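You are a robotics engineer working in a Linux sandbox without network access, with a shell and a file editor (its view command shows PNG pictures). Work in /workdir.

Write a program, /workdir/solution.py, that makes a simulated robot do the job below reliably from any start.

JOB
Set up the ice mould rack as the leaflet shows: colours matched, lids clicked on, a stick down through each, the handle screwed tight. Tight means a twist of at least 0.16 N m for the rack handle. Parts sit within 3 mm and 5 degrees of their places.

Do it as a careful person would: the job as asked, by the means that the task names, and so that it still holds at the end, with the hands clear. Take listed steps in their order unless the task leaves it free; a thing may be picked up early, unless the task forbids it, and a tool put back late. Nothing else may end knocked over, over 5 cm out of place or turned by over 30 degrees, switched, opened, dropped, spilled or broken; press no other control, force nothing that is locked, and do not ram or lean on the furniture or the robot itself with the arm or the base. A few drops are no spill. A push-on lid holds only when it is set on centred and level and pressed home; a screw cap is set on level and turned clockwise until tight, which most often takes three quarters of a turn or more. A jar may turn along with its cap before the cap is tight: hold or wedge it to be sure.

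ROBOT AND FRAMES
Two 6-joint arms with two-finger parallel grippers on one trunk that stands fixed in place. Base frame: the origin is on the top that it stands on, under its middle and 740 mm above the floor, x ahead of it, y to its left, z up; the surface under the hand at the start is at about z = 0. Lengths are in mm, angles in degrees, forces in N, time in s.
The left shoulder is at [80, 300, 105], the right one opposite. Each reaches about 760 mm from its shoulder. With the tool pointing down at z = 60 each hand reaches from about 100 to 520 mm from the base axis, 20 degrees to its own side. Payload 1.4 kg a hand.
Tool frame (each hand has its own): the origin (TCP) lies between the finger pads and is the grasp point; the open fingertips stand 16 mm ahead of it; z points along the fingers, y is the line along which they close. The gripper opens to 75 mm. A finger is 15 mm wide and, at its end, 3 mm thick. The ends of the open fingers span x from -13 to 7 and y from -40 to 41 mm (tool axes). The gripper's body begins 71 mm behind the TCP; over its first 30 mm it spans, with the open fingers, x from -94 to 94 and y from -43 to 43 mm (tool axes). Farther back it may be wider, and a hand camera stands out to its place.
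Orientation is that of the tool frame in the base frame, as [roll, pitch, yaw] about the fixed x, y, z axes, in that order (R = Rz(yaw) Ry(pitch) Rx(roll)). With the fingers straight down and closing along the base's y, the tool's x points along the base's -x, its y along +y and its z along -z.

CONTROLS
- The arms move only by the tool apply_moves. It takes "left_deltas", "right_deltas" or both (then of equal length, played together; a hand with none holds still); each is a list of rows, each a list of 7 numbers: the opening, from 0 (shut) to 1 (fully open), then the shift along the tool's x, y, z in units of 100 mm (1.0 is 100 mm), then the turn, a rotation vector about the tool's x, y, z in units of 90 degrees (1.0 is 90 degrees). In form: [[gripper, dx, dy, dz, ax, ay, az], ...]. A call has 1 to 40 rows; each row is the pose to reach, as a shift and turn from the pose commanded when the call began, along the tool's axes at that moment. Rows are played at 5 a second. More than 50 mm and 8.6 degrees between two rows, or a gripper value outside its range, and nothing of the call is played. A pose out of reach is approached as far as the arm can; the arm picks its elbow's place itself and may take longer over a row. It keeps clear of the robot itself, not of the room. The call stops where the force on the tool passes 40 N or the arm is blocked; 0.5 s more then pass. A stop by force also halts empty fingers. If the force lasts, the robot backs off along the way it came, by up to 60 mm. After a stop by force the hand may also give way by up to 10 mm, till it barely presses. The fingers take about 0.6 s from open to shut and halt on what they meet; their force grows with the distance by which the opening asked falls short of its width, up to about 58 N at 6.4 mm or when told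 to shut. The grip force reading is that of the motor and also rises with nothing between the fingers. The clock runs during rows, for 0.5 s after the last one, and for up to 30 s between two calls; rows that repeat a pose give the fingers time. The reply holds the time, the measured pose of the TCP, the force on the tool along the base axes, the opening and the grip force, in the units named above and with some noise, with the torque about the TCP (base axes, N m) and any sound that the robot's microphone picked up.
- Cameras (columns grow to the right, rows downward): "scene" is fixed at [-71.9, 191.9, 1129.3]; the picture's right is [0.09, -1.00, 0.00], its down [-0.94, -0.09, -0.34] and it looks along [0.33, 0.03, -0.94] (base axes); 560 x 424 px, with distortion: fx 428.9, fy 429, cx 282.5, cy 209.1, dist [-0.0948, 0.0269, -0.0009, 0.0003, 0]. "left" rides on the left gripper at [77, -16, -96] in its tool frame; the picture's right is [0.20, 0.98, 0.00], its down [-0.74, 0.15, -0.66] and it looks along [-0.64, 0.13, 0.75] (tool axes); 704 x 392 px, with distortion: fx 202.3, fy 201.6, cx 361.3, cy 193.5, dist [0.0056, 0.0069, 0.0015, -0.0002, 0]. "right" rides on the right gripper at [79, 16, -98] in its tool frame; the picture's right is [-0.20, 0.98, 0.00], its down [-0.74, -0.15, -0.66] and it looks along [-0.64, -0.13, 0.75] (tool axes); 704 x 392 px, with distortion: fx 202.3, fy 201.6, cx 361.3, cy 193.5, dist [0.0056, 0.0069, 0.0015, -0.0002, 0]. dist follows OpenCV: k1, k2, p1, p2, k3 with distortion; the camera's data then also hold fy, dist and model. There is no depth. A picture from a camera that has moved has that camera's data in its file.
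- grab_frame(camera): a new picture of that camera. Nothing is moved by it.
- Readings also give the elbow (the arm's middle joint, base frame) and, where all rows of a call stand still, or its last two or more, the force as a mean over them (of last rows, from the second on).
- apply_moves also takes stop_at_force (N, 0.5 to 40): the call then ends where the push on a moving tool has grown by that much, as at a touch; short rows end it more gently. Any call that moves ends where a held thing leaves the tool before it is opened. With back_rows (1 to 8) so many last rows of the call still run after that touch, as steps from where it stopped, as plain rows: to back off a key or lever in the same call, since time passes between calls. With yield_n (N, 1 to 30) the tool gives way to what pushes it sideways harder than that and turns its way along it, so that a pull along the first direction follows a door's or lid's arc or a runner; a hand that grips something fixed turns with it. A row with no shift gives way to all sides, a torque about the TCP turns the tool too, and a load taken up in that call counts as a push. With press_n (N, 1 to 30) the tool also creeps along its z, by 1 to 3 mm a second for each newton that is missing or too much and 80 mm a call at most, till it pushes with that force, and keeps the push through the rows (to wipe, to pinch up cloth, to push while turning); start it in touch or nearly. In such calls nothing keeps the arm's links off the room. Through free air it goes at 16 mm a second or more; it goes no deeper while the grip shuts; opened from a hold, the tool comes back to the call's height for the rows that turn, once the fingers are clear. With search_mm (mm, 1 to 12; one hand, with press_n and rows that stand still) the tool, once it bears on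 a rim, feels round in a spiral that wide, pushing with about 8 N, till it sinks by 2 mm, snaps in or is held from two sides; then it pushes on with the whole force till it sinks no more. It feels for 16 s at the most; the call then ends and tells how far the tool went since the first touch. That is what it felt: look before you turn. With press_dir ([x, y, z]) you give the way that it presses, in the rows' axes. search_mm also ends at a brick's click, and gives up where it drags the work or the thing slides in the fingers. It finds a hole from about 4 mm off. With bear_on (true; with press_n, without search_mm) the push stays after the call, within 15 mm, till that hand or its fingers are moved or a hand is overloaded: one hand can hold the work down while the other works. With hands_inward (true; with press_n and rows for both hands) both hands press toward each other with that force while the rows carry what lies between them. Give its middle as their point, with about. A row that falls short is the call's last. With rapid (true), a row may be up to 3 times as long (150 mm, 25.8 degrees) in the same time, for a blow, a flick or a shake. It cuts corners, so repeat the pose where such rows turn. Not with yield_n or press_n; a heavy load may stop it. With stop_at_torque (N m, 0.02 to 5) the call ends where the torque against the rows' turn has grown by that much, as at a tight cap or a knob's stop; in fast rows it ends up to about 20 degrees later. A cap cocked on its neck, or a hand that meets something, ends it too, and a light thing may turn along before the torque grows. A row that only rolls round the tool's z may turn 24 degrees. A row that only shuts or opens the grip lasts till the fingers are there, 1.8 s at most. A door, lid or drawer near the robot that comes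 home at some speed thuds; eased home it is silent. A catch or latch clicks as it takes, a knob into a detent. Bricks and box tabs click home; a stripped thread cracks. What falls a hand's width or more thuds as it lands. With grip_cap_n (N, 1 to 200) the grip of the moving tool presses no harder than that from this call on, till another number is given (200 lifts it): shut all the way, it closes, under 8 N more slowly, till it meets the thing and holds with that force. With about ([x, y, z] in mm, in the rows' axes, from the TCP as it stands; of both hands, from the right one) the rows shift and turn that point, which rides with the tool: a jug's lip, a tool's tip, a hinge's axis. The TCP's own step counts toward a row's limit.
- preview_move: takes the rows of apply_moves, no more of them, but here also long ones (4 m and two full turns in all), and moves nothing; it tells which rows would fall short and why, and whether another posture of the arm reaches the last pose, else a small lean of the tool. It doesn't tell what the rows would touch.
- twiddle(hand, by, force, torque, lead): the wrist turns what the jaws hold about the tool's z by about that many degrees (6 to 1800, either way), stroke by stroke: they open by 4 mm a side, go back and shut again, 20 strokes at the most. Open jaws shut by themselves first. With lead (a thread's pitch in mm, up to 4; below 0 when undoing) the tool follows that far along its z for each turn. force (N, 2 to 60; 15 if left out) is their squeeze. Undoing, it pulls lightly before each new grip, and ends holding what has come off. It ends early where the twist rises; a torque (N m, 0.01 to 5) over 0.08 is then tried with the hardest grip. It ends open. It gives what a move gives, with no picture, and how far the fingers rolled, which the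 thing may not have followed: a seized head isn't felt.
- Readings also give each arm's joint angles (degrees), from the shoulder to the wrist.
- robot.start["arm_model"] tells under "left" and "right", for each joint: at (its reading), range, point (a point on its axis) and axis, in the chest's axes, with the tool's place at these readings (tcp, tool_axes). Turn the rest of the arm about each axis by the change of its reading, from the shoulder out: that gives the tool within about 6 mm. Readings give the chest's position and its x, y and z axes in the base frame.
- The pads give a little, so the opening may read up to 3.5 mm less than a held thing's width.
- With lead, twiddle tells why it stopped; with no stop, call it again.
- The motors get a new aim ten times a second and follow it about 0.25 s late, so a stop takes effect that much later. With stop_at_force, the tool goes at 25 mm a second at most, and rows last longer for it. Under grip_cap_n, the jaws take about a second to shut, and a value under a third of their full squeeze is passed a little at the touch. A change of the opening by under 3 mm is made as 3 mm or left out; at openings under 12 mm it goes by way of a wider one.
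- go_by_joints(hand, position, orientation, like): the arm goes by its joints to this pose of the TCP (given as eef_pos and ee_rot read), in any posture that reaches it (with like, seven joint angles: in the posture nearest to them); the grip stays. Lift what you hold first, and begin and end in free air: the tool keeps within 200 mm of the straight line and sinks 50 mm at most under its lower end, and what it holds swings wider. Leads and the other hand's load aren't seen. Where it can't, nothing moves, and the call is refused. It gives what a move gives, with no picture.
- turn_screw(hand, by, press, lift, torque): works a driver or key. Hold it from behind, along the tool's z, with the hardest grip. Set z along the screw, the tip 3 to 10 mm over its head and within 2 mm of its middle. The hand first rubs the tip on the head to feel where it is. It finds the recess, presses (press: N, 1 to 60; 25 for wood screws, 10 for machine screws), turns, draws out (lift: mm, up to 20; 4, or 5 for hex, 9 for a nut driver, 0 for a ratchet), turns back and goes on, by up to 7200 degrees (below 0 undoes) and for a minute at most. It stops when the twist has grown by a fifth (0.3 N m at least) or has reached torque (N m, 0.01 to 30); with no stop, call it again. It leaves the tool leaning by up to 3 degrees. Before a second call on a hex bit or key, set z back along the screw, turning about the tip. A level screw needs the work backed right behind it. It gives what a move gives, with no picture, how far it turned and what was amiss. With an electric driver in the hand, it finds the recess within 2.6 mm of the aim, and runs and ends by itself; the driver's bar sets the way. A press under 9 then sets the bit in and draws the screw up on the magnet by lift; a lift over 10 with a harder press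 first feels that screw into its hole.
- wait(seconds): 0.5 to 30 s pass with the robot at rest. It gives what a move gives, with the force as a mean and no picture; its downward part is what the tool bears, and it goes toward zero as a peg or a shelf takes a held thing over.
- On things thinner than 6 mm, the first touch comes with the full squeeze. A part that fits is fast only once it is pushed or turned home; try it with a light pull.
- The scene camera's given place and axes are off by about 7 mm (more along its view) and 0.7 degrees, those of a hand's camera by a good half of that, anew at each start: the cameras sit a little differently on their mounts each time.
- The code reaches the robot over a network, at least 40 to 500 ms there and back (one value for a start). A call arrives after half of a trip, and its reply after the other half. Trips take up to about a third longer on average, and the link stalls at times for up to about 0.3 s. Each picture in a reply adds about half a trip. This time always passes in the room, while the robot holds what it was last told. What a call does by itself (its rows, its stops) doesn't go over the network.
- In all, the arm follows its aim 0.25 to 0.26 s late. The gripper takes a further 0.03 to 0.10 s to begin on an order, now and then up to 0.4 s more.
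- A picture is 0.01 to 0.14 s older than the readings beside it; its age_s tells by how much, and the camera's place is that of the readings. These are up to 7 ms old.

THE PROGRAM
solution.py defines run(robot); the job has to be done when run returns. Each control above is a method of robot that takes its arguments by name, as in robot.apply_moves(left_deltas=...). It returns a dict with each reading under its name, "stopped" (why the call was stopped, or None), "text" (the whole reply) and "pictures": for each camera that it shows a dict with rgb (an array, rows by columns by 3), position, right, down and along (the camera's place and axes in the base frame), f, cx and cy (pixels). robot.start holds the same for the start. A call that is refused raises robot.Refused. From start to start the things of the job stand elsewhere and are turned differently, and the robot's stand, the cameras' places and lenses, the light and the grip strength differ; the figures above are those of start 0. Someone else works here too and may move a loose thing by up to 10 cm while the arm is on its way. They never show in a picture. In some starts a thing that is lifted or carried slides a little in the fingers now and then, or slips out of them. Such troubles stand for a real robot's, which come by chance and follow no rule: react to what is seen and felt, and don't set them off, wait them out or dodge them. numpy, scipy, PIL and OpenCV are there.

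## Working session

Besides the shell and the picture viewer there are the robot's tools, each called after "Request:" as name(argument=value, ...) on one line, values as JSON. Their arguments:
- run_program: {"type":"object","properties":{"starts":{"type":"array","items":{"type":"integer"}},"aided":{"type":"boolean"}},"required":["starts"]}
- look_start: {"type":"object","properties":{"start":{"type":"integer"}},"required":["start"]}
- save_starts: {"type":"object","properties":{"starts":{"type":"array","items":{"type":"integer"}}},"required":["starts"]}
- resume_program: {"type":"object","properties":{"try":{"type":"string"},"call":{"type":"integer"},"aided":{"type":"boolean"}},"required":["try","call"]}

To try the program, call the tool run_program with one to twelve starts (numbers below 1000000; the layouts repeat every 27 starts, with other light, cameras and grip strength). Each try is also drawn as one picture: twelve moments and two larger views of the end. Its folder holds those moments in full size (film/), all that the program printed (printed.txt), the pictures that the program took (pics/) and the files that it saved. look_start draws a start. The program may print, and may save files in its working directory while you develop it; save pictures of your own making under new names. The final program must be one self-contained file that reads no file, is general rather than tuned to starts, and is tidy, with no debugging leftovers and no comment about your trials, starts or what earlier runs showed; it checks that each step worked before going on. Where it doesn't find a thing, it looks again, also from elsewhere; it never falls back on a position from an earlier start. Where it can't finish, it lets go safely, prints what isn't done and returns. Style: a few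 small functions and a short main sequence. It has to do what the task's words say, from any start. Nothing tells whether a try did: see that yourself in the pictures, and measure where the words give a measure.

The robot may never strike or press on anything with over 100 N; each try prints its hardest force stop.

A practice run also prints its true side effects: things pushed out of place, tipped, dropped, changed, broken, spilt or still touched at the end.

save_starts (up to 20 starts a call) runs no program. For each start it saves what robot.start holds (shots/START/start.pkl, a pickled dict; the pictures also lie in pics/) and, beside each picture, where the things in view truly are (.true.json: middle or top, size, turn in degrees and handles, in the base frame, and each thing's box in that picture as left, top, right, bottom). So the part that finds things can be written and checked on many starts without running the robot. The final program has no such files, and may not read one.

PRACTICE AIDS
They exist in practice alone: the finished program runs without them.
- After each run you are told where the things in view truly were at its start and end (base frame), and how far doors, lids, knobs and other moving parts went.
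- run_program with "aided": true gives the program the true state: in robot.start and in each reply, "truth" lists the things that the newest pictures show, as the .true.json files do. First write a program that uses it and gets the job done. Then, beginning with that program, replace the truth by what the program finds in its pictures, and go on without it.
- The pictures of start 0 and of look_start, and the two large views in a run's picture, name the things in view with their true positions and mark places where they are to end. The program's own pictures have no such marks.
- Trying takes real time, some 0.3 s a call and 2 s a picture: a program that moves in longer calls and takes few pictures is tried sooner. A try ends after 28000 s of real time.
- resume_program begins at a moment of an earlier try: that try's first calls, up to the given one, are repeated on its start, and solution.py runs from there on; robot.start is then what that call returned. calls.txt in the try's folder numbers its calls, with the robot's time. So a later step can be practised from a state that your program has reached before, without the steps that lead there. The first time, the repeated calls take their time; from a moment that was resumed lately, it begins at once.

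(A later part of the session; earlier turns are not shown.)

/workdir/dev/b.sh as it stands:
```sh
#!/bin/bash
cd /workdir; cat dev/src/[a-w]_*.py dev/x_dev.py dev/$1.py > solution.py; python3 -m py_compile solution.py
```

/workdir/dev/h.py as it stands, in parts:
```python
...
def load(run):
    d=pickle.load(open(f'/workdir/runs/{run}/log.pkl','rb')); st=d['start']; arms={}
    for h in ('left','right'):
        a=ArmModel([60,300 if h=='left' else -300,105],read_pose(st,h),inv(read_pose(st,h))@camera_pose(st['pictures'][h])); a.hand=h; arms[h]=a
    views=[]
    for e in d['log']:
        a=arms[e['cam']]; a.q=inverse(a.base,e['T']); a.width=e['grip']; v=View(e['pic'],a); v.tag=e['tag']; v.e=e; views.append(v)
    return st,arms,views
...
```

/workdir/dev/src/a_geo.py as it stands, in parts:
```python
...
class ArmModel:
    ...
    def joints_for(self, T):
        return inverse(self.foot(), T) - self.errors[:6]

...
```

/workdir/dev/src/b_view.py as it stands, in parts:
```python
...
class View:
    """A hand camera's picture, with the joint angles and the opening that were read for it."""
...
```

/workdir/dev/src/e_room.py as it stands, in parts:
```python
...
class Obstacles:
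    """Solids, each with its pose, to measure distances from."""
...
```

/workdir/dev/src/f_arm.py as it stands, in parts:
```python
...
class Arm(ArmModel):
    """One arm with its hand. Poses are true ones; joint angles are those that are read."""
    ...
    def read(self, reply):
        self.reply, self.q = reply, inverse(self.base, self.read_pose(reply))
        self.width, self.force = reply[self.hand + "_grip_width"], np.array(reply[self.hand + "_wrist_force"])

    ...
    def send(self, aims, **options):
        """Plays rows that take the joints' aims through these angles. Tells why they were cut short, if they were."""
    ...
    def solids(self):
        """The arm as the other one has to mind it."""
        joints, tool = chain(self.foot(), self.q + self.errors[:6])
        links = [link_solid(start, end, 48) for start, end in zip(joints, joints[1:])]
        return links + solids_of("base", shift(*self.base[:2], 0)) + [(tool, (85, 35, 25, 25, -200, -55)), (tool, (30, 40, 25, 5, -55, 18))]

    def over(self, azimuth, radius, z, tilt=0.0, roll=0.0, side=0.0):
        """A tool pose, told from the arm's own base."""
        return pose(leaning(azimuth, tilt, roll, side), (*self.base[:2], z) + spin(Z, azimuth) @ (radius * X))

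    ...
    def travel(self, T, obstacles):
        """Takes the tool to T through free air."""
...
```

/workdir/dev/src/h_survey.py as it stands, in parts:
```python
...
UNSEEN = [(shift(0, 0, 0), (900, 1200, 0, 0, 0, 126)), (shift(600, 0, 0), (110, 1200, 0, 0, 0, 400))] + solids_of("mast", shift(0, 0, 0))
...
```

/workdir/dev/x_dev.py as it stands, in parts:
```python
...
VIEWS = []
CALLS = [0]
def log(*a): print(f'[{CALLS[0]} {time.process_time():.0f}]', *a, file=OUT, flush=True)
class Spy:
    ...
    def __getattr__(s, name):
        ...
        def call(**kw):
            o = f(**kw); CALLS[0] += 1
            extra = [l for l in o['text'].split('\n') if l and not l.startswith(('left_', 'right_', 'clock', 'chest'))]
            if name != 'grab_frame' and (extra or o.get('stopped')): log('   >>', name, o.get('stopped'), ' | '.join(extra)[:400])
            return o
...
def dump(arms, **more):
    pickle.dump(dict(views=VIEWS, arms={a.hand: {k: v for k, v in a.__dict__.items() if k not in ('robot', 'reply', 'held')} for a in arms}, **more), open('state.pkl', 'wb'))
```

```bash
cd /workdir; cat runs/010_start*/out.txt; ls runs/010_start0/pics | head; head -30 runs/010_start0/calls.txt; du -sh runs/010_start0; cat runs/010_start0/pics/$(ls runs/010_start0/pics | sed -n 9p)
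```

```text
[1 0]    >> apply_moves None left joints allow a turn about the tool's z of: [120.0, -120.0]
[2 0]    >> apply_moves None right joints allow a turn about the tool's z of: [120.0, -120.0]
[3 0]    >> apply_moves None right joints allow a turn about the tool's z of: [120.0, -120.0]
[4 0]    >> apply_moves None left joints allow a turn about the tool's z of: [120.0, -120.0]
[5 0]    >> apply_moves None left joints allow a turn about the tool's z of: [120.0, -120.0]
[7 0]    >> apply_moves None left joints allow a turn about the tool's z of: [120.0, -120.0]
[9 1]    >> apply_moves None left joints allow a turn about the tool's z of: [120.0, -120.0]
[11 1]    >> apply_moves None left joints allow a turn about the tool's z of: [120.0, -120.0]
[13 1]    >> apply_moves None left joints allow a turn about the tool's z of: [120.0, -120.0]
[15 1]    >> apply_moves None left joints allow a turn about the tool's z of: [120.0, -120.0]
[17 1]    >> apply_moves None left joints allow a turn about the tool's z of: [220.0, -20.0]
[19 1]    >> apply_moves None left joints allow a turn about the tool's z of: [220.0, -20.0]
[21 1]    >> apply_moves None left joints allow a turn about the tool's z of: [220.0, -20.0]
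[23 1]    >> apply_moves None left joints allow a turn about the tool's z of: [220.0, -20.0]
[25 1]    >> apply_moves None left joints allow a turn about the tool's z of: [220.0, -20.0]
[27 1]    >> apply_moves None left joints allow a turn about the tool's z of: [220.0, -20.0]
[28 1] swept 12
[29 3]    >> apply_moves None left joints allow a turn about the tool's z of: [260.0, -20.0]
[31 3]    >> apply_moves None left joints allow a turn about the tool's z of: [130.0, -70.0]
[33 3]    >> apply_moves None left joints allow a turn about the tool's z of: [160.0, -90.0]
[35 3]    >> apply_moves None left joints allow a turn about the tool's z of: [160.0, -110.0]
[37 3]    >> apply_moves None left joints allow a turn about the tool's z of: [90.0, -160.0]
[39 3]    >> apply_moves None left joints allow a turn about the tool's z of: [30.0, -210.0]
[41 3]    >> apply_moves None left joints allow a turn about the tool's z of: [30.0, -210.0]
[43 3]    >> apply_moves None left joints allow a turn about the tool's z of: [0.0, -260.0]
[44 6] cal left 1.4176756 8 [1.23 2.92 0.6  0.66 1.1  0.76 0.49 1.41] [  0.03  -0.12  -0.24  -1.64  -0.56   4.04   0.01   0.02   1.89  -0.1   -4.63 -10.38  -0.14  -0.43  -0.2   -3.08  -5.93  -4.69]
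[44 7] cal left 1.4176756 8 [1.22 2.93 0.6  0.65 1.1  0.76 0.49 1.41] [  0.    -0.12  -0.24  -1.64  -0.56   4.04   0.    -0.     1.9   -0.11  -4.63 -10.38  -0.14  -0.43  -0.2   -0.02   0.04  -0.04]
[44 8] [297.53 257.82] 1.2702848450038795 [  0.    -0.12  -0.24  -1.64  -0.56   4.04   0.    -0.     1.9   -0.11  -4.63 -10.38  -0.14  -0.43  -0.2 ]
[45 8]    >> apply_moves None left joints allow a turn about the tool's z of: [130.0, -120.0]
[46 8]    >> apply_moves None left joints allow a turn about the tool's z of: [130.0, -120.0]
[47 8]    >> apply_moves None left joints allow a turn about the tool's z of: [130.0, -120.0]
[48 8]    >> apply_moves None left joints allow a turn about the tool's z of: [130.0, -120.0]
[49 8]    >> apply_moves None left joints allow a turn about the tool's z of: [190.0, -60.0]
[50 8]    >> apply_moves None left joints allow a turn about the tool's z of: [190.0, -60.0]
[51 8]    >> apply_moves None left joints allow a turn about the tool's z of: [190.0, -60.0]
[52 8]    >> apply_moves None left joints allow a turn about the tool's z of: [190.0, -60.0]
[53 8]    >> apply_moves None left joints allow a turn about the tool's z of: [190.0, -60.0]
[54 8]    >> apply_moves None left joints allow a turn about the tool's z of: [190.0, -60.0]
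[55 8]    >> apply_moves None left joints allow a turn about the tool's z of: [80.0, -170.0]
[56 8]    >> apply_moves None left joints allow a turn about the tool's z of: [70.0, -170.0]
[57 8]    >> apply_moves None left joints allow a turn about the tool's z of: [80.0, -170.0]
[58 8]    >> apply_moves None left joints allow a turn about the tool's z of: [80.0, -170.0]
[59 8]    >> apply_moves None left joints allow a turn about the tool's z of: [80.0, -170.0]
[60 8]    >> apply_moves None left joints allow a turn about the tool's z of: [80.0, -170.0]
[61 8]    >> apply_moves None left joints allow a turn about the tool's z of: [120.0, -110.0]
[62 8]    >> apply_moves None left joints allow a turn about the tool's z of: [120.0, -110.0]
[63 8]    >> apply_moves None left joints allow a turn about the tool's z of: [120.0, -110.0]
[64 8]    >> apply_moves None left joints allow a turn about the tool's z of: [120.0, -110.0]
[65 8]    >> apply_moves None left joints allow a turn about the tool's z of: [120.0, -110.0]
[65 8] motion [2.99 0.49 2.   0.93 1.1  1.29 4.   0.81 2.1  0.83 4.   1.12 2.02 0.54 3.   1.66]
[66 8]    >> apply_moves None left joints allow a turn about the tool's z of: [130.0, -120.0]
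[67 8]    >> apply_moves None right joints allow a turn about the tool's z of: [120.0, -120.0]
[68 8]    >> apply_moves None right joints allow a turn about the tool's z of: [120.0, -120.0]
[70 8]    >> apply_moves None right joints allow a turn about the tool's z of: [120.0, -120.0]
[72 8]    >> apply_moves None right joints allow a turn about the tool's z of: [120.0, -120.0]
[74 8]    >> apply_moves None right joints allow a turn about the tool's z of: [120.0, -120.0]
[76 9]    >> apply_moves None right joints allow a turn about the tool's z of: [220.0, -20.0]
[78 9]    >> apply_moves None right joints allow a turn about the tool's z of: [220.0, -20.0]
[80 9]    >> apply_moves None right joints allow a turn about the tool's z of: [220.0, -20.0]
[82 9]    >> apply_moves None right joints allow a turn about the tool's z of: [220.0, -20.0]
[83 9] swept 8
[84 10]    >> apply_moves None right joints allow a turn about the tool's z of: [0.0, -10.0]
[85 10]    >> apply_moves None right joints allow a turn about the tool's z of: [220.0, -20.0]
[87 10]    >> apply_moves None right joints allow a turn about the tool's z of: [190.0, -40.0]
[89 10]    >> apply_moves None right joints allow a turn about the tool's z of: [20.0, -50.0]
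[91 11]    >> apply_moves None right joints allow a turn about the tool's z of: [80.0, -150.0]
[93 11]    >> apply_moves None right joints allow a turn about the tool's z of: [70.0, 0.0]
[95 11]    >> apply_moves None right joints allow a turn about the tool's z of: [20.0, -220.0]
[97 11]    >> apply_moves None right joints allow a turn about the tool's z of: [0.0, -230.0]
[98 13] cal right 1.609225 7 [0.59 0.96 2.38 1.19 2.2  0.79 0.97] [ 0.    0.62  0.41 -0.87 -0.29 -2.53 -0.   -0.   -3.16  2.53 -0.66 -7.38  0.17  0.11 -0.12  2.01  1.06  0.37]
[98 15] cal right 1.609225 7 [0.59 0.96 2.38 1.19 2.2  0.79 0.97] [ 0.    0.62  0.41 -0.87 -0.29 -2.53 -0.   -0.   -3.16  2.53 -0.66 -7.38  0.17  0.11 -0.12  2.01  1.06  0.37]
[98 15] [297.53 257.82] 1.2702848450038795 [ 0.07  0.62  0.4  -0.84 -0.35 -2.15 -1.84 -0.36 -3.22  2.23 -0.73 -7.66  0.11  0.09 -0.13]
[99 15]    >> apply_moves None right joints allow a turn about the tool's z of: [120.0, -130.0]
[100 15]    >> apply_moves None right joints allow a turn about the tool's z of: [120.0, -120.0]
[101 15]    >> apply_moves None right joints allow a turn about the tool's z of: [120.0, -130.0]
[102 15]    >> apply_moves None right joints allow a turn about the tool's z of: [120.0, -120.0]
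[103 15]    >> apply_moves None right joints allow a turn about the tool's z of: [180.0, -60.0]
[104 15]    >> apply_moves None right joints allow a turn about the tool's z of: [180.0, -60.0]
[105 15]    >> apply_moves None right joints allow a turn about the tool's z of: [180.0, -70.0]
[106 15]    >> apply_moves None right joints allow a turn about the tool's z of: [180.0, -70.0]
[107 15]    >> apply_moves None right joints allow a turn about the tool's z of: [180.0, -70.0]
[108 15]    >> apply_moves None right joints allow a turn about the tool's z of: [70.0, -170.0]
[109 15]    >> apply_moves None right joints allow a turn about the tool's z of: [70.0, -170.0]
[110 15]    >> apply_moves None right joints allow a turn about the tool's z of: [70.0, -170.0]
[111 15]    >> apply_moves None right joints allow a turn about the tool's z of: [70.0, -170.0]
[112 15]    >> apply_moves None right joints allow a turn about the tool's z of: [70.0, -170.0]
[113 15]    >> apply_moves None right joints allow a turn about the tool's z of: [70.0, -170.0]
[114 16]    >> apply_moves None right joints allow a turn about the tool's z of: [120.0, -120.0]
[115 16]    >> apply_moves None right joints allow a turn about the tool's z of: [120.0, -120.0]
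[116 16]    >> apply_moves None right joints allow a turn about the tool's z of: [120.0, -120.0]
[117 16]    >> apply_moves None right joints allow a turn about the tool's z of: [120.0, -120.0]
[118 16]    >> apply_moves None right joints allow a turn about the tool's z of: [120.0, -120.0]
[119 16]    >> apply_moves None right joints allow a turn about the tool's z of: [120.0, -120.0]
[119 16] motion [2.35 0.48 2.   1.02 1.53 0.39 3.   1.07 1.35 0.49 4.   1.42 0.76 3.75 4.   1.62]
[120 16]    >> apply_moves None right joints allow a turn about the tool's z of: [120.0, -130.0]
[1 0]    >> apply_moves None left joints allow a turn about the tool's z of: [120.0, -120.0]
[2 0]    >> apply_moves None right joints allow a turn about the tool's z of: [120.0, -120.0]
[3 0]    >> apply_moves None right joints allow a turn about the tool's z of: [120.0, -120.0]
[4 0]    >> apply_moves None left joints allow a turn about the tool's z of: [120.0, -120.0]
[5 0]    >> apply_moves None left joints allow a turn about the tool's z of: [120.0, -120.0]
[7 0]    >> apply_moves None left joints allow a turn about the tool's z of: [120.0, -120.0]
[9 1]    >> apply_moves None left joints allow a turn about the tool's z of: [120.0, -120.0]
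[11 1]    >> apply_moves None left joints allow a turn about the tool's z of: [120.0, -120.0]
[13 1]    >> apply_moves None left joints allow a turn about the tool's z of: [120.0, -120.0]
[15 1]    >> apply_moves None left joints allow a turn about the tool's z of: [120.0, -120.0]
[17 1]    >> apply_moves None left joints allow a turn about the tool's z of: [220.0, -20.0]
[19 1]    >> apply_moves None left joints allow a turn about the tool's z of: [220.0, -20.0]
[21 1]    >> apply_moves None left joints allow a turn about the tool's z of: [220.0, -20.0]
[23 1]    >> apply_moves None left joints allow a turn about the tool's z of: [220.0, -20.0]
[25 1]    >> apply_moves None left joints allow a turn about the tool's z of: [220.0, -20.0]
[27 1]    >> apply_moves None left joints allow a turn about the tool's z of: [220.0, -20.0]
[28 1] swept 12
[29 3]    >> apply_moves None left joints allow a turn about the tool's z of: [200.0, -10.0]
[31 3]    >> apply_moves None left joints allow a turn about the tool's z of: [200.0, -50.0]
[33 3]    >> apply_moves None left joints allow a turn about the tool's z of: [140.0, -70.0]
[35 3]    >> apply_moves None left joints allow a turn about the tool's z of: [90.0, -160.0]
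[37 3]    >> apply_moves None left joints allow a turn about the tool's z of: [80.0, -210.0]
[39 3]    >> apply_moves None left joints allow a turn about the tool's z of: [40.0, -210.0]
[41 3]    >> apply_moves None left joints allow a turn about the tool's z of: [30.0, -210.0]
[43 3]    >> apply_moves None left joints allow a turn about the tool's z of: [0.0, -260.0]
[44 5] cal left 1.5146962 8 [1.91 0.87 1.15 2.03 0.6  0.98 0.72 1.62] [-0.02  0.12 -0.07 -1.49 -0.48 -2.58  0.02  0.01  2.15 -1.87 -3.01 -3.81 -0.2  -0.1  -0.09 -9.45 -5.63  2.53]
[44 7] cal left 1.5146962 8 [1.91 0.87 1.15 2.03 0.6  0.98 0.72 1.62] [-0.    0.12 -0.06 -1.49 -0.48 -2.59  0.    0.    2.14 -1.87 -3.01 -3.82 -0.2  -0.1  -0.09 -0.01 -0.05  0.02]
[44 7] [290.25 250.82] -0.44614778185275195 [-0.    0.12 -0.06 -1.49 -0.48 -2.59  0.    0.    2.14 -1.87 -3.01 -3.82 -0.2  -0.1  -0.09]
[45 8]    >> apply_moves None left joints allow a turn about the tool's z of: [120.0, -120.0]
[46 8]    >> apply_moves None left joints allow a turn about the tool's z of: [120.0, -130.0]
[47 8]    >> apply_moves None left joints allow a turn about the tool's z of: [120.0, -130.0]
[48 8]    >> apply_moves None left joints allow a turn about the tool's z of: [120.0, -130.0]
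[49 8]    >> apply_moves None left joints allow a turn about the tool's z of: [180.0, -60.0]
[50 8]    >> apply_moves None left joints allow a turn about the tool's z of: [180.0, -70.0]
[51 8]    >> apply_moves None left joints allow a turn about the tool's z of: [180.0, -60.0]
[52 8]    >> apply_moves None left joints allow a turn about the tool's z of: [70.0, -170.0]
[53 8]    >> apply_moves None left joints allow a turn about the tool's z of: [70.0, -170.0]
[54 8]    >> apply_moves None left joints allow a turn about the tool's z of: [70.0, -170.0]
[55 8]    >> apply_moves None left joints allow a turn about the tool's z of: [70.0, -170.0]
[56 8]    >> apply_moves None left joints allow a turn about the tool's z of: [70.0, -170.0]
[57 8]    >> apply_moves None left joints allow a turn about the tool's z of: [70.0, -170.0]
[58 8]    >> apply_moves None left joints allow a turn about the tool's z of: [120.0, -120.0]
[59 8]    >> apply_moves None left joints allow a turn about the tool's z of: [120.0, -120.0]
[60 8]    >> apply_moves None left joints allow a turn about the tool's z of: [120.0, -120.0]
[61 8]    >> apply_moves None left joints allow a turn about the tool's z of: [120.0, -120.0]
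[61 8] motion [1.24 0.23 2.   0.51 0.99 0.43 1.   0.71 0.96 1.01 4.   1.48 0.99 0.68 2.   2.01]
[62 8]    >> apply_moves None left joints allow a turn about the tool's z of: [120.0, -120.0]
[63 8]    >> apply_moves None right joints allow a turn about the tool's z of: [120.0, -120.0]
[64 8]    >> apply_moves None right joints allow a turn about the tool's z of: [120.0, -120.0]
[66 8]    >> apply_moves None right joints allow a turn about the tool's z of: [120.0, -120.0]
[68 8]    >> apply_moves None right joints allow a turn about the tool's z of: [120.0, -120.0]
[70 8]    >> apply_moves None right joints allow a turn about the tool's z of: [120.0, -120.0]
[72 8]    >> apply_moves None right joints allow a turn about the tool's z of: [220.0, -20.0]
[74 9]    >> apply_moves None right joints allow a turn about the tool's z of: [220.0, -20.0]
[76 9]    >> apply_moves None right joints allow a turn about the tool's z of: [220.0, -20.0]
[78 9]    >> apply_moves None right joints allow a turn about the tool's z of: [220.0, -20.0]
[79 9] swept 8
[80 10]    >> apply_moves None right joints allow a turn about the tool's z of: [0.0, 0.0]
[82 10]    >> apply_moves None right joints allow a turn about the tool's z of: [90.0, -10.0]
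[84 10]    >> apply_moves None right joints allow a turn about the tool's z of: [220.0, -20.0]
[86 10]    >> apply_moves None right joints allow a turn about the tool's z of: [120.0, -30.0]
[88 11]    >> apply_moves None right joints allow a turn about the tool's z of: [80.0, -20.0]
[90 11]    >> apply_moves None right joints allow a turn about the tool's z of: [20.0, -220.0]
[92 11]    >> apply_moves None right joints allow a turn about the tool's z of: [10.0, -10.0]
[94 11]    >> apply_moves None right joints allow a turn about the tool's z of: [0.0, -230.0]
[95 13] cal right 1.194662 8 [1.72 1.12 0.56 1.32 2.17 0.75 2.66 0.96] [ 0.01  0.56  0.74 -3.22 -1.94 -0.12 -0.01 -0.01 -0.28 -2.47  0.24 -3.19 -0.07  0.24  0.32  4.24  3.75  0.09]
[95 15] cal right 1.194662 8 [1.72 1.12 0.56 1.31 2.17 0.75 2.66 0.95] [ 0.01  0.56  0.74 -3.22 -1.94 -0.12 -0.01 -0.01 -0.28 -2.47  0.24 -3.19 -0.07  0.24  0.32  4.24  3.75  0.09]
[95 16] [290.25 250.82] -0.44614778185275195 [ 0.36  0.47  0.78 -3.14 -2.    0.32 -1.51 -1.79 -0.7  -2.74  1.06 -3.56 -0.01  0.26  0.25]
[96 16]    >> apply_moves None right joints allow a turn about the tool's z of: [130.0, -120.0]
[97 16]    >> apply_moves None right joints allow a turn about the tool's z of: [130.0, -120.0]
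[98 16]    >> apply_moves None right joints allow a turn about the tool's z of: [120.0, -120.0]
[99 16]    >> apply_moves None right joints allow a turn about the tool's z of: [130.0, -120.0]
[100 16]    >> apply_moves None right joints allow a turn about the tool's z of: [190.0, -60.0]
[101 16]    >> apply_moves None right joints allow a turn about the tool's z of: [190.0, -60.0]
[102 16]    >> apply_moves None right joints allow a turn about the tool's z of: [180.0, -60.0]
[103 16]    >> apply_moves None right joints allow a turn about the tool's z of: [70.0, -170.0]
[104 16]    >> apply_moves None right joints allow a turn about the tool's z of: [70.0, -170.0]
[105 16]    >> apply_moves None right joints allow a turn about the tool's z of: [70.0, -170.0]
[106 16]    >> apply_moves None right joints allow a turn about the tool's z of: [70.0, -170.0]
[107 16]    >> apply_moves None right joints allow a turn about the tool's z of: [70.0, -170.0]
[108 16]    >> apply_moves None right joints allow a turn about the tool's z of: [70.0, -170.0]
[109 16]    >> apply_moves None right joints allow a turn about the tool's z of: [120.0, -120.0]
[110 16]    >> apply_moves None right joints allow a turn about the tool's z of: [120.0, -120.0]
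[110 16] motion [0.7  0.51 2.   1.12 1.13 0.51 1.   1.06 2.23 1.52 4.   1.37 0.62 0.62 0.   0.96]
[111 16]    >> apply_moves None right joints allow a turn about the tool's z of: [120.0, -120.0]
[1 0]    >> apply_moves None left joints allow a turn about the tool's z of: [120.0, -120.0]
[2 0]    >> apply_moves None right joints allow a turn about the tool's z of: [120.0, -120.0]
[3 0]    >> apply_moves None right joints allow a turn about the tool's z of: [120.0, -120.0]
[4 0]    >> apply_moves None left joints allow a turn about the tool's z of: [120.0, -120.0]
[5 0]    >> apply_moves None left joints allow a turn about the tool's z of: [120.0, -120.0]
[7 0]    >> apply_moves None left joints allow a turn about the tool's z of: [120.0, -120.0]
[9 1]    >> apply_moves None left joints allow a turn about the tool's z of: [120.0, -120.0]
[11 1]    >> apply_moves None left joints allow a turn about the tool's z of: [120.0, -120.0]
[13 1]    >> apply_moves None left joints allow a turn about the tool's z of: [120.0, -120.0]
[15 1]    >> apply_moves None left joints allow a turn about the tool's z of: [120.0, -120.0]
[17 1]    >> apply_moves None left joints allow a turn about the tool's z of: [220.0, -20.0]
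[19 1]    >> apply_moves None left joints allow a turn about the tool's z of: [220.0, -20.0]
[21 1]    >> apply_moves None left joints allow a turn about the tool's z of: [220.0, -20.0]
[23 1]    >> apply_moves None left joints allow a turn about the tool's z of: [220.0, -20.0]
[25 1]    >> apply_moves None left joints allow a turn about the tool's z of: [220.0, -20.0]
[27 1]    >> apply_moves None left joints allow a turn about the tool's z of: [220.0, -20.0]
[28 1] swept 12
[29 3]    >> apply_moves None left joints allow a turn about the tool's z of: [230.0, -10.0]
[31 3]    >> apply_moves None left joints allow a turn about the tool's z of: [130.0, -110.0]
[33 3]    >> apply_moves None left joints allow a turn about the tool's z of: [130.0, -110.0]
[35 3]    >> apply_moves None left joints allow a turn about the tool's z of: [130.0, -110.0]
[37 3]    >> apply_moves None left joints allow a turn about the tool's z of: [80.0, -160.0]
[39 3]    >> apply_moves None left joints allow a turn about the tool's z of: [10.0, -230.0]
[41 3]    >> apply_moves None left joints allow a turn about the tool's z of: [10.0, -230.0]
[43 3]    >> apply_moves None left joints allow a turn about the tool's z of: [10.0, -230.0]
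[44 6] cal left 1.2559019 8 [1.01 1.05 1.18 1.83 2.39 0.98 0.59 1.12] [ -0.02   0.21   0.3   -4.34   0.18   1.08  -0.01   0.07  -2.87   0.53  -1.98   0.7    0.02  -0.11  -0.07   2.21 -26.71   0.1 ]
[44 7] cal left 1.2559019 8 [1.01 1.05 1.18 1.84 2.37 0.97 0.59 1.12] [-0.    0.21  0.31 -4.34  0.18  1.08 -0.    0.   -2.86  0.52 -2.01  0.72  0.02 -0.1  -0.07  0.13 -0.15  0.02]
[44 8] [287.74 -46.7 ] 3.1207333612763577 [-0.    0.21  0.31 -4.34  0.18  1.08 -0.    0.   -2.86  0.52 -2.01  0.72  0.02 -0.1  -0.07]
[45 8]    >> apply_moves None left joints allow a turn about the tool's z of: [130.0, -120.0]
[46 8]    >> apply_moves None left joints allow a turn about the tool's z of: [130.0, -120.0]
[47 8]    >> apply_moves None left joints allow a turn about the tool's z of: [130.0, -120.0]
[48 8]    >> apply_moves None left joints allow a turn about the tool's z of: [130.0, -120.0]
[49 8]    >> apply_moves None left joints allow a turn about the tool's z of: [130.0, -120.0]
[50 8]    >> apply_moves None left joints allow a turn about the tool's z of: [130.0, -120.0]
[51 8]    >> apply_moves None left joints allow a turn about the tool's z of: [190.0, -60.0]
[52 8]    >> apply_moves None left joints allow a turn about the tool's z of: [190.0, -60.0]
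[53 8]    >> apply_moves None left joints allow a turn about the tool's z of: [70.0, -170.0]
[54 8]    >> apply_moves None left joints allow a turn about the tool's z of: [70.0, -170.0]
[55 8]    >> apply_moves None left joints allow a turn about the tool's z of: [70.0, -170.0]
[56 8]    >> apply_moves None left joints allow a turn about the tool's z of: [70.0, -170.0]
[57 8]    >> apply_moves None left joints allow a turn about the tool's z of: [70.0, -170.0]
[58 8]    >> apply_moves None left joints allow a turn about the tool's z of: [70.0, -170.0]
[59 8]    >> apply_moves None left joints allow a turn about the tool's z of: [120.0, -120.0]
[60 8]    >> apply_moves None left joints allow a turn about the tool's z of: [120.0, -120.0]
[61 8]    >> apply_moves None left joints allow a turn about the tool's z of: [120.0, -120.0]
[62 8]    >> apply_moves None left joints allow a turn about the tool's z of: [120.0, -120.0]
[63 8]    >> apply_moves None left joints allow a turn about the tool's z of: [120.0, -120.0]
[64 8]    >> apply_moves None left joints allow a turn about the tool's z of: [120.0, -120.0]
[64 8] motion [2.58 0.67 4.   1.7  0.59 0.59 0.   0.98 2.43 1.06 4.   1.57 1.16 0.31 4.   2.04]
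[65 8]    >> apply_moves None left joints allow a turn about the tool's z of: [130.0, -120.0]
[66 8]    >> apply_moves None right joints allow a turn about the tool's z of: [120.0, -120.0]
[67 8]    >> apply_moves None right joints allow a turn about the tool's z of: [120.0, -120.0]
[69 8]    >> apply_moves None right joints allow a turn about the tool's z of: [120.0, -120.0]
[71 8]    >> apply_moves None right joints allow a turn about the tool's z of: [120.0, -120.0]
[73 8]    >> apply_moves None right joints allow a turn about the tool's z of: [120.0, -120.0]
[75 9]    >> apply_moves None right joints allow a turn about the tool's z of: [220.0, -20.0]
[77 9]    >> apply_moves None right joints allow a turn about the tool's z of: [220.0, -20.0]
[79 9]    >> apply_moves None right joints allow a turn about the tool's z of: [220.0, -20.0]
[81 9]    >> apply_moves None right joints allow a turn about the tool's z of: [220.0, -20.0]
[82 9] swept 8
[83 10]    >> apply_moves None right joints allow a turn about the tool's z of: [240.0, -20.0]
[85 10]    >> apply_moves None right joints allow a turn about the tool's z of: [190.0, -50.0]
[87 10]    >> apply_moves None right joints allow a turn about the tool's z of: [180.0, -60.0]
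[89 10]    >> apply_moves None right joints allow a turn about the tool's z of: [160.0, -80.0]
[91 10]    >> apply_moves None right joints allow a turn about the tool's z of: [150.0, -90.0]
[93 10]    >> apply_moves None right joints allow a turn about the tool's z of: [30.0, -210.0]
[95 11]    >> apply_moves None right joints allow a turn about the tool's z of: [30.0, -210.0]
[97 11]    >> apply_moves None right joints allow a turn about the tool's z of: [10.0, -240.0]
[98 13] cal right 1.3408518 7 [1.84 2.21 1.13 0.8  0.8  0.82 1.29] [-0.01 -0.04  0.54 -3.46  0.53  0.17  0.   -0.   -1.24  1.26  0.   -0.08  0.05 -0.14 -0.18 -0.82  1.04  0.87]
[98 15] cal right 1.3408518 7 [1.85 2.2  1.13 0.8  0.8  0.83 1.29] [-0.01 -0.04  0.54 -3.46  0.53  0.17  0.   -0.   -1.23  1.27 -0.01 -0.08  0.05 -0.14 -0.18 -0.82  1.04  0.87]
[98 15] [287.74 -46.7 ] 3.1207333612763577 [-0.58 -0.06  0.51 -3.4   0.49  0.48 -1.64 -0.79 -1.48  1.19  0.06 -0.41  0.01 -0.17 -0.24]
[99 15]    >> apply_moves None right joints allow a turn about the tool's z of: [130.0, -120.0]
[100 15]    >> apply_moves None right joints allow a turn about the tool's z of: [130.0, -120.0]
[101 15]    >> apply_moves None right joints allow a turn about the tool's z of: [120.0, -120.0]
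[102 15]    >> apply_moves None right joints allow a turn about the tool's z of: [120.0, -120.0]
[103 15]    >> apply_moves None right joints allow a turn about the tool's z of: [120.0, -120.0]
[104 15]    >> apply_moves None right joints allow a turn about the tool's z of: [190.0, -60.0]
[105 15]    >> apply_moves None right joints allow a turn about the tool's z of: [190.0, -60.0]
[106 15]    >> apply_moves None right joints allow a turn about the tool's z of: [190.0, -60.0]
[107 15]    >> apply_moves None right joints allow a turn about the tool's z of: [190.0, -60.0]
[108 15]    >> apply_moves None right joints allow a turn about the tool's z of: [180.0, -60.0]
[109 15]    >> apply_moves None right joints allow a turn about the tool's z of: [180.0, -60.0]
[110 16]    >> apply_moves None right joints allow a turn about the tool's z of: [70.0, -170.0]
[111 16]    >> apply_moves None right joints allow a turn about the tool's z of: [70.0, -170.0]
[112 16]    >> apply_moves None right joints allow a turn about the tool's z of: [70.0, -170.0]
[113 16]    >> apply_moves None right joints allow a turn about the tool's z of: [70.0, -170.0]
[114 16]    >> apply_moves None right joints allow a turn about the tool's z of: [70.0, -170.0]
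[115 16]    >> apply_moves None right joints allow a turn about the tool's z of: [70.0, -170.0]
[116 16]    >> apply_moves None right joints allow a turn about the tool's z of: [120.0, -120.0]
[117 16]    >> apply_moves None right joints allow a turn about the tool's z of: [120.0, -120.0]
[118 16]    >> apply_moves None right joints allow a turn about the tool's z of: [120.0, -120.0]
[118 16] motion [2.34 0.6  3.   1.53 0.81 1.82 4.   0.6  1.72 0.54 4.   1.03 1.46 0.16 1.   1.62]
[119 16]    >> apply_moves None right joints allow a turn about the tool's z of: [120.0, -120.0]
000_left.json
000_left.png
000_right.json
000_right.png
000_scene.json
000_scene.png
007_left.json
007_left.png
010_left.json
010_left.png
1 1.2 s apply_moves
2 2.6 s apply_moves
3 4.8 s apply_moves
4 10.7 s apply_moves
5 14.8 s apply_moves
6 14.9 s grab_frame
7 17.2 s apply_moves
8 17.4 s grab_frame
9 19.8 s apply_moves
10 20.0 s grab_frame
11 22.3 s apply_moves
12 22.5 s grab_frame
13 24.8 s apply_moves
14 25.0 s grab_frame
15 27.3 s apply_moves
16 27.5 s grab_frame
17 31.8 s apply_moves
18 32.0 s grab_frame
19 34.6 s apply_moves
20 34.8 s grab_frame
21 37.3 s apply_moves
22 37.5 s grab_frame
23 40.0 s apply_moves
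24 40.3 s grab_frame
25 42.8 s apply_moves
26 43.0 s grab_frame
27 45.5 s apply_moves
28 45.7 s grab_frame
29 50.3 s apply_moves
30 50.5 s grab_frame
22M	runs/010_start0
{"position": [161.1, 193.6, 263.3], "right": [0.4751, 0.8798, -0.0119], "down": [0.6105, -0.3199, 0.7245], "along": [0.6337, -0.3515, -0.6891], "f": 202.3, "cx": 361.3, "cy": 193.5, "fy": 201.6, "dist": [0.0056, 0.0069, 0.0015, -0.0002, 0], "model": "radial", "age_s": 0.031}
```

```bash
cd /workdir/dev; sed -i "s/if l and not l.startswith(('left_', 'right_', 'clock', 'chest'))/if l and not l.startswith(('left_', 'right_', 'clock', 'chest')) and 'joints allow' not in l/" x_dev.py
cat >> x_dev.py <<'EOF'
def restore(robot, run):
    d = pickle.load(open(f'/workdir/runs/{run}/state.pkl', 'rb')); arms = []
    for h in ('left', 'right'):
        a = Arm.__new__(Arm); a.held = None; a.__dict__.update(d['arms'][h]); a.robot = robot; a.read(robot.start); arms.append(a)
    return arms, d
EOF
cat >> h.py <<'EOF'
def state(run):
    d=pickle.load(open(f'/workdir/runs/{run}/state.pkl','rb')); arms={}
    for h in ('left','right'):
        a=Arm.__new__(Arm); a.held=None; a.__dict__.update(d['arms'][h]); arms[h]=a
    files=[f for f in sorted(glob.glob(f'/workdir/runs/{run}/pics/*.png'),key=lambda f:int(os.path.basename(f).split('_')[0])) if 'scene' not in f and not os.path.basename(f).startswith('000')]
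    files=files[len(files)-len(d['views']):]; V=[]
    for e,f in zip(d['views'],files):
        a=arms[e['hand']]; assert e['hand'] in f; q,w=a.q,a.width; a.q,a.width=e['q'],e['width']
        v=View(dict(rgb=cv2.imread(f)[...,::-1].copy(),f=e['focal'][0],fy=e['focal'][1],cx=e['centre'][0],cy=e['centre'][1],dist=e['dist']),a); v.e=e; v.call=e['call']; V.append(v); a.q,a.width=q,w
    return d,arms,V
EOF
cat > e7.py <<'EOF'
def run(robot):
    robot=Spy(robot); arms,d=restore(robot,'010_start0'); L,R=arms; rack=d['rack']; rec=[]
    try:
        ob=Obstacles(UNSEEN+R.solids()); rng=np.random.default_rng(0); a=L
        for k in range(14):
            T=a.over(rng.uniform(-30,30),rng.uniform(190,320),172,rng.uniform(10,25),rng.uniform(-90,90))
            a.travel(T,ob); goal=a.joints_for(T); rec.append((k,0,a.aim.copy(),a.q.copy(),goal))
            a.read(robot.wait(seconds=0.5)); rec.append((k,1,a.aim.copy(),a.q.copy(),goal))
            for it in range(3):
                off=np.where(abs(goal-a.q)>0.06,goal-a.q,0); lead=np.clip(a.aim-a.q,-a.PLAY,a.PLAY)
                new=a.aim+off+abs(np.sign(off))*(0.85*a.PLAY*np.sign(off)-lead)
                a.send(np.linspace(a.aim,new,2 if k%2 else 5)[1:]); rec.append((k,2+it,a.aim.copy(),a.q.copy(),goal))
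    except Exception: log(traceback.format_exc())
    dump(arms,rack=rack,rec=rec)
EOF
./b.sh e7
```

```text
(no output)
```

Request:
resume_program(try="010_start0", call=120)

```text
start 0: the program ran to its end; ended at 332 s after 70 calls; force stops 0; side effects: none; picture: runs/011_start0/film.png
truly, at the start (base frame, mm): ice mould rack middle [298.0, 258.0, 31.0], turned -89.0 degrees; purple ice mould middle [323.0, 515.0, 43.0], turned -90.0 degrees; lolly stick middle [395.0, 75.0, 65.0], turned -90.0 degrees; purple ice mould middle [403.0, 586.0, 43.0], turned -55.0 degrees; lolly stick middle [395.0, 39.0, 65.0], turned -90.0 degrees; orange ice mould middle [57.0, 478.0, 35.0], turned 56.0 degrees; lolly stick middle [395.0, 3.0, 65.0], turned -90.0 degrees; orange ice mould middle [317.0, 441.0, 43.0], turned 131.0 degrees; lolly stick middle [395.0, -33.0, 65.0], turned -90.0 degrees; green ice mould middle [165.0, 375.0, 21.0], turned -76.0 degrees; lolly stick middle [395.0, -69.0, 65.0], turned -90.0 degrees; green ice mould middle [558.0, 547.0, 35.0], turned 142.0 degrees; lolly stick middle [395.0, -105.0, 65.0], turned -90.0 degrees; purple mould lid middle [224.0, -41.0, 21.0], turned 102.0 degrees; purple mould lid middle [323.0, -15.0, 21.0], turned -90.0 degrees; orange mould lid middle [200.0, 84.0, 18.0], turned -6.0 degrees
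truly, at the end (base frame, mm): ice mould rack middle [298.0, 258.0, 31.0], turned -89.0 degrees; purple ice mould middle [323.0, 515.0, 43.0], turned -90.0 degrees; lolly stick middle [395.0, 75.0, 65.0], turned -90.0 degrees; purple ice mould middle [403.0, 586.0, 43.0], turned -55.0 degrees; lolly stick middle [395.0, 39.0, 65.0], turned -90.0 degrees; orange ice mould middle [57.0, 478.0, 35.0], turned 56.0 degrees; lolly stick middle [395.0, 3.0, 65.0], turned -90.0 degrees; orange ice mould middle [317.0, 441.0, 43.0], turned 131.0 degrees; lolly stick middle [395.0, -33.0, 65.0], turned -90.0 degrees; lolly stick middle [395.0, -69.0, 65.0], turned -90.0 degrees; green ice mould middle [558.0, 547.0, 35.0], turned 142.0 degrees; lolly stick middle [395.0, -105.0, 65.0], turned -90.0 degrees; purple mould lid middle [224.0, -41.0, 21.0], turned 102.0 degrees; purple mould lid middle [323.0, -15.0, 21.0], turned -90.0 degrees; orange mould lid middle [200.0, 84.0, 18.0], turned -6.0 degrees; orange mould lid middle [323.0, 61.0, 21.0], turned -90.0 degrees
```

```bash
cd /workdir/dev; cat ../runs/011_start0/out.txt; python3 - <<'EOF'
import pickle,numpy as np
np.set_printoptions(precision=2,suppress=True,linewidth=200,formatter={'float':lambda x:'%5.2f'%x})
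rec=pickle.load(open('../runs/011_start0/state.pkl','rb'))['rec']
for k,it,aim,q,g in rec[:40]: print(k,it,'aim-goal',aim-g,'q-goal',q-g)
for it in range(5): print(it,np.sqrt(np.mean([(q-g)**2 for k,i,aim,q,g in rec if i==it and k%2],0)),np.sqrt(np.mean([(q-g)**2 for k,i,aim,q,g in rec if i==it and not k%2],0)))
EOF
```

```text
0 0 aim-goal [-0.23 -0.53  0.39  0.28  0.28  0.18] q-goal [-0.11 -0.19 -0.04 -0.13  0.08 -0.27]
0 1 aim-goal [-0.23 -0.53  0.39  0.28  0.28  0.18] q-goal [-0.11 -0.22 -0.00 -0.14  0.08 -0.28]
0 2 aim-goal [ 0.17  0.41  0.39  0.38 -0.24  0.42] q-goal [-0.01  0.00  0.20  0.23 -0.06  0.21]
0 3 aim-goal [ 0.17  0.41 -0.34 -0.24  0.24 -0.21] q-goal [ 0.10  0.34  0.03  0.09 -0.01 -0.17]
0 4 aim-goal [-0.17 -0.41 -0.34 -0.29  0.24  0.21] q-goal [-0.06  0.21 -0.27  0.06 -0.12  0.16]
1 0 aim-goal [ 0.15  0.55 -0.41 -0.32 -0.33 -0.32] q-goal [-0.20  0.29 -0.03 -0.16 -0.18 -0.29]
1 1 aim-goal [ 0.15  0.55 -0.41 -0.32 -0.33 -0.32] q-goal [-0.13  0.29 -0.03 -0.16 -0.18 -0.31]
1 2 aim-goal [ 0.25 -0.41 -0.41  0.24  0.24  0.21] q-goal [ 0.17  0.25 -0.11  0.17 -0.06  0.07]
1 3 aim-goal [-0.17 -0.58  0.34 -0.24  0.26 -0.21] q-goal [-0.12 -0.08  0.01  0.02 -0.00  0.04]
1 4 aim-goal [ 0.17  0.38  0.34 -0.24  0.26 -0.21] q-goal [ 0.18  0.00  0.27 -0.11 -0.05  0.00]
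2 0 aim-goal [-0.17 -0.44  0.36 -0.28  0.29  0.25] q-goal [ 0.12  0.15 -0.17 -0.00  0.04 -0.01]
2 1 aim-goal [-0.17 -0.44  0.36 -0.28  0.29  0.25] q-goal [ 0.12  0.15 -0.17 -0.00  0.04 -0.01]
2 2 aim-goal [-0.26 -0.52  0.47 -0.28  0.29  0.25] q-goal [-0.04 -0.26  0.33 -0.10  0.03  0.03]
2 3 aim-goal [-0.26  0.41 -0.34  0.24  0.29  0.25] q-goal [-0.21 -0.06  0.25  0.05  0.31 -0.05]
2 4 aim-goal [ 0.17  0.41 -0.53  0.24 -0.24  0.25] q-goal [ 0.07  0.12 -0.21  0.23 -0.12 -0.01]
3 0 aim-goal [ 0.20 -0.43  0.29  0.30  0.28 -0.16] q-goal [-0.01  0.19 -0.45  0.10  0.18  0.37]
3 1 aim-goal [ 0.20 -0.43  0.29  0.30  0.28 -0.16] q-goal [ 0.03  0.18 -0.44  0.10  0.17  0.40]
3 2 aim-goal [ 0.20 -0.53  0.67 -0.24 -0.24 -0.52] q-goal [ 0.09 -0.28  0.13  0.04 -0.01 -0.39]
3 3 aim-goal [-0.17  0.41 -0.20 -0.24 -0.24  0.21] q-goal [ 0.03  0.20  0.03 -0.02 -0.11  0.08]
3 4 aim-goal [-0.17 -0.41 -0.20 -0.24  0.24 -0.21] q-goal [ 0.06 -0.00  0.09 -0.09 -0.03  0.10]
4 0 aim-goal [ 0.18  0.47 -0.31  0.28 -0.27 -0.28] q-goal [-0.09 -0.06  0.35  0.04  0.04 -0.11]
4 1 aim-goal [ 0.18  0.47 -0.31  0.28 -0.27 -0.28] q-goal [-0.07 -0.05  0.34  0.04  0.04 -0.09]
4 2 aim-goal [ 0.22  0.47 -0.60  0.28 -0.27  0.21] q-goal [ 0.12  0.09 -0.15  0.11 -0.28  0.28]
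4 3 aim-goal [-0.17 -0.41  0.29 -0.24  0.24 -0.21] q-goal [-0.07 -0.16  0.35 -0.45 -0.02 -0.21]
4 4 aim-goal [ 0.17  0.41 -0.34  0.24  0.24  0.21] q-goal [ 0.15  0.17  0.01  0.06  0.04 -0.18]
5 0 aim-goal [-0.25 -0.59  0.51 -0.31 -0.33 -0.30] q-goal [-0.21 -0.45  0.45 -0.11 -0.18 -0.18]
5 1 aim-goal [-0.25 -0.59  0.51 -0.31 -0.33 -0.30] q-goal [-0.22 -0.48  0.49 -0.13 -0.18 -0.19]
5 2 aim-goal [ 0.17  0.41 -0.34  0.24  0.24  0.21] q-goal [ 0.16 -0.09  0.41 -0.21 -0.09  0.26]
5 3 aim-goal [-0.17  0.42 -0.69  0.41  0.29 -0.21] q-goal [ 0.10  0.27  0.00 -0.03 -0.05  0.28]
5 4 aim-goal [-0.24 -0.41 -0.69  0.41  0.29 -0.46] q-goal [-0.26 -0.40 -0.10  0.09  0.49 -0.44]
6 0 aim-goal [ 0.35 -0.50  0.37 -0.25 -0.35 -0.09] q-goal [ 0.60 -0.07 -0.11  0.14 -0.29  0.64]
6 1 aim-goal [ 0.35 -0.50  0.37 -0.25 -0.35 -0.09] q-goal [ 0.53 -0.27  0.25 -0.34 -0.24  0.35]
6 2 aim-goal [-0.17  0.41 -0.34  0.24  0.24 -0.40] q-goal [ 0.47  0.30  0.11 -0.07 -0.14  0.02]
6 3 aim-goal [-0.61 -0.41 -0.39  0.27  0.34 -0.40] q-goal [-0.55 -0.64  0.04  0.10  0.39 -0.66]
6 4 aim-goal [ 0.17  0.41 -0.39 -0.24 -0.24  0.22] q-goal [-0.42  0.04  0.04 -0.17  0.37 -0.64]
7 0 aim-goal [-0.22  0.42 -0.33  0.31  0.31  0.22] q-goal [-0.09 -0.26  0.29  0.10  0.11 -0.12]
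7 1 aim-goal [-0.22  0.42 -0.33  0.31  0.31  0.22] q-goal [-0.09 -0.24  0.27  0.10  0.11 -0.12]
7 2 aim-goal [ 0.17  0.58 -0.54 -0.24 -0.24  0.30] q-goal [ 0.07  0.12  0.04 -0.00  0.02 -0.16]
7 3 aim-goal [-0.17 -0.41 -0.54 -0.24 -0.24  0.42] q-goal [ 0.13 -0.10  0.02 -0.18 -0.08  0.15]
7 4 aim-goal [-0.27  0.41 -0.54  0.24  0.24 -0.19] q-goal [ 0.08 -0.07 -0.07 -0.14  0.10 -0.08]
0 [ 0.15  0.34  0.51  0.34  0.19  0.23] [ 0.31  0.26  0.26  0.23  0.15  0.32]
1 [ 0.15  0.35  0.51  0.35  0.18  0.25] [ 0.28  0.28  0.26  0.26  0.13  0.24]
2 [ 0.11  0.21  0.29  0.18  0.11  0.20] [ 0.22  0.20  0.17  0.17  0.13  0.20]
3 [ 0.13  0.27  0.03  0.13  0.10  0.17] [ 0.24  0.30  0.18  0.21  0.20  0.29]
4 [ 0.14  0.16  0.12  0.22  0.21  0.18] [ 0.17  0.13  0.16  0.14  0.19  0.27]
```

```bash
cd /workdir/dev; sed -i "s/{time.process_time():.0f}\]/{time.process_time():.0f} {time.time()-T0:.0f}]/; s/^CALLS = \[0\]/CALLS = [0]; T0 = time.time()/" x_dev.py
cat > e7.py <<'EOF'
def run(robot):
    robot=Spy(robot); arms,d=restore(robot,'010_start0'); L,R=arms; rack=d['rack']; rec=[]
    try:
        ob=Obstacles(UNSEEN+R.solids()); rng=np.random.default_rng(0); a=L
        for k in range(12):
            T=a.over(rng.uniform(-10,10),rng.uniform(220,280),172,rng.uniform(12,20),rng.uniform(-30,30))
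            a.travel(T,ob); goal=a.joints_for(T); rec.append((k,0,a.aim.copy(),a.q.copy(),goal))
            for it in range(4):
                off=np.where(abs(goal-a.q)>0.13,goal-a.q,0)
                if k%3==0: rows=[np.where(off,goal+0.6*a.PLAY*np.sign(off),a.q)]
                if k%3==1: rows=[goal]*(1+3*(it%2))
                if k%3==2: rows=[np.where(off,goal+0.8*a.PLAY*np.sign(off),a.q)]*2+[goal]
                a.send(np.array(rows)); rec.append((k,1+it,a.aim.copy(),a.q.copy(),goal))
            log(k)
    except Exception: log(traceback.format_exc())
    dump(arms,rack=rack,rec=rec)
EOF
./b.sh e7
```

```text
(no output)
```

Request:
resume_program(try="010_start0", call=120)

```text
start 0: the program ran to its end; ended at 295 s after 60 calls; force stops 0; side effects: none; picture: runs/012_start0/film.png
truly, at the start (base frame, mm): ice mould rack middle [298.0, 258.0, 31.0], turned -89.0 degrees; purple ice mould middle [323.0, 515.0, 43.0], turned -90.0 degrees; lolly stick middle [395.0, 75.0, 65.0], turned -90.0 degrees; purple ice mould middle [403.0, 586.0, 43.0], turned -55.0 degrees; lolly stick middle [395.0, 39.0, 65.0], turned -90.0 degrees; orange ice mould middle [57.0, 478.0, 35.0], turned 56.0 degrees; lolly stick middle [395.0, 3.0, 65.0], turned -90.0 degrees; orange ice mould middle [317.0, 441.0, 43.0], turned 131.0 degrees; lolly stick middle [395.0, -33.0, 65.0], turned -90.0 degrees; green ice mould middle [165.0, 375.0, 21.0], turned -76.0 degrees; lolly stick middle [395.0, -69.0, 65.0], turned -90.0 degrees; green ice mould middle [558.0, 547.0, 35.0], turned 142.0 degrees; lolly stick middle [395.0, -105.0, 65.0], turned -90.0 degrees; purple mould lid middle [224.0, -41.0, 21.0], turned 102.0 degrees; purple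 mould lid middle [323.0, -15.0, 21.0], turned -90.0 degrees; orange mould lid middle [200.0, 84.0, 18.0], turned -6.0 degrees
truly, at the end (base frame, mm): ice mould rack middle [298.0, 258.0, 31.0], turned -89.0 degrees; purple ice mould middle [323.0, 515.0, 43.0], turned -90.0 degrees; lolly stick middle [395.0, 75.0, 65.0], turned -90.0 degrees; purple ice mould middle [403.0, 586.0, 43.0], turned -55.0 degrees; lolly stick middle [395.0, 39.0, 65.0], turned -90.0 degrees; orange ice mould middle [57.0, 478.0, 35.0], turned 56.0 degrees; lolly stick middle [395.0, 3.0, 65.0], turned -90.0 degrees; orange ice mould middle [317.0, 441.0, 43.0], turned 131.0 degrees; lolly stick middle [395.0, -33.0, 65.0], turned -90.0 degrees; green ice mould middle [165.0, 375.0, 21.0], turned -76.0 degrees; lolly stick middle [395.0, -69.0, 65.0], turned -90.0 degrees; green ice mould middle [558.0, 547.0, 35.0], turned 142.0 degrees; lolly stick middle [395.0, -105.0, 65.0], turned -90.0 degrees; purple mould lid middle [224.0, -41.0, 21.0], turned 102.0 degrees; purple mould lid middle [323.0, -15.0, 21.0], turned -90.0 degrees; orange mould lid middle [200.0, 84.0, 18.0], turned -6.0 degrees
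```

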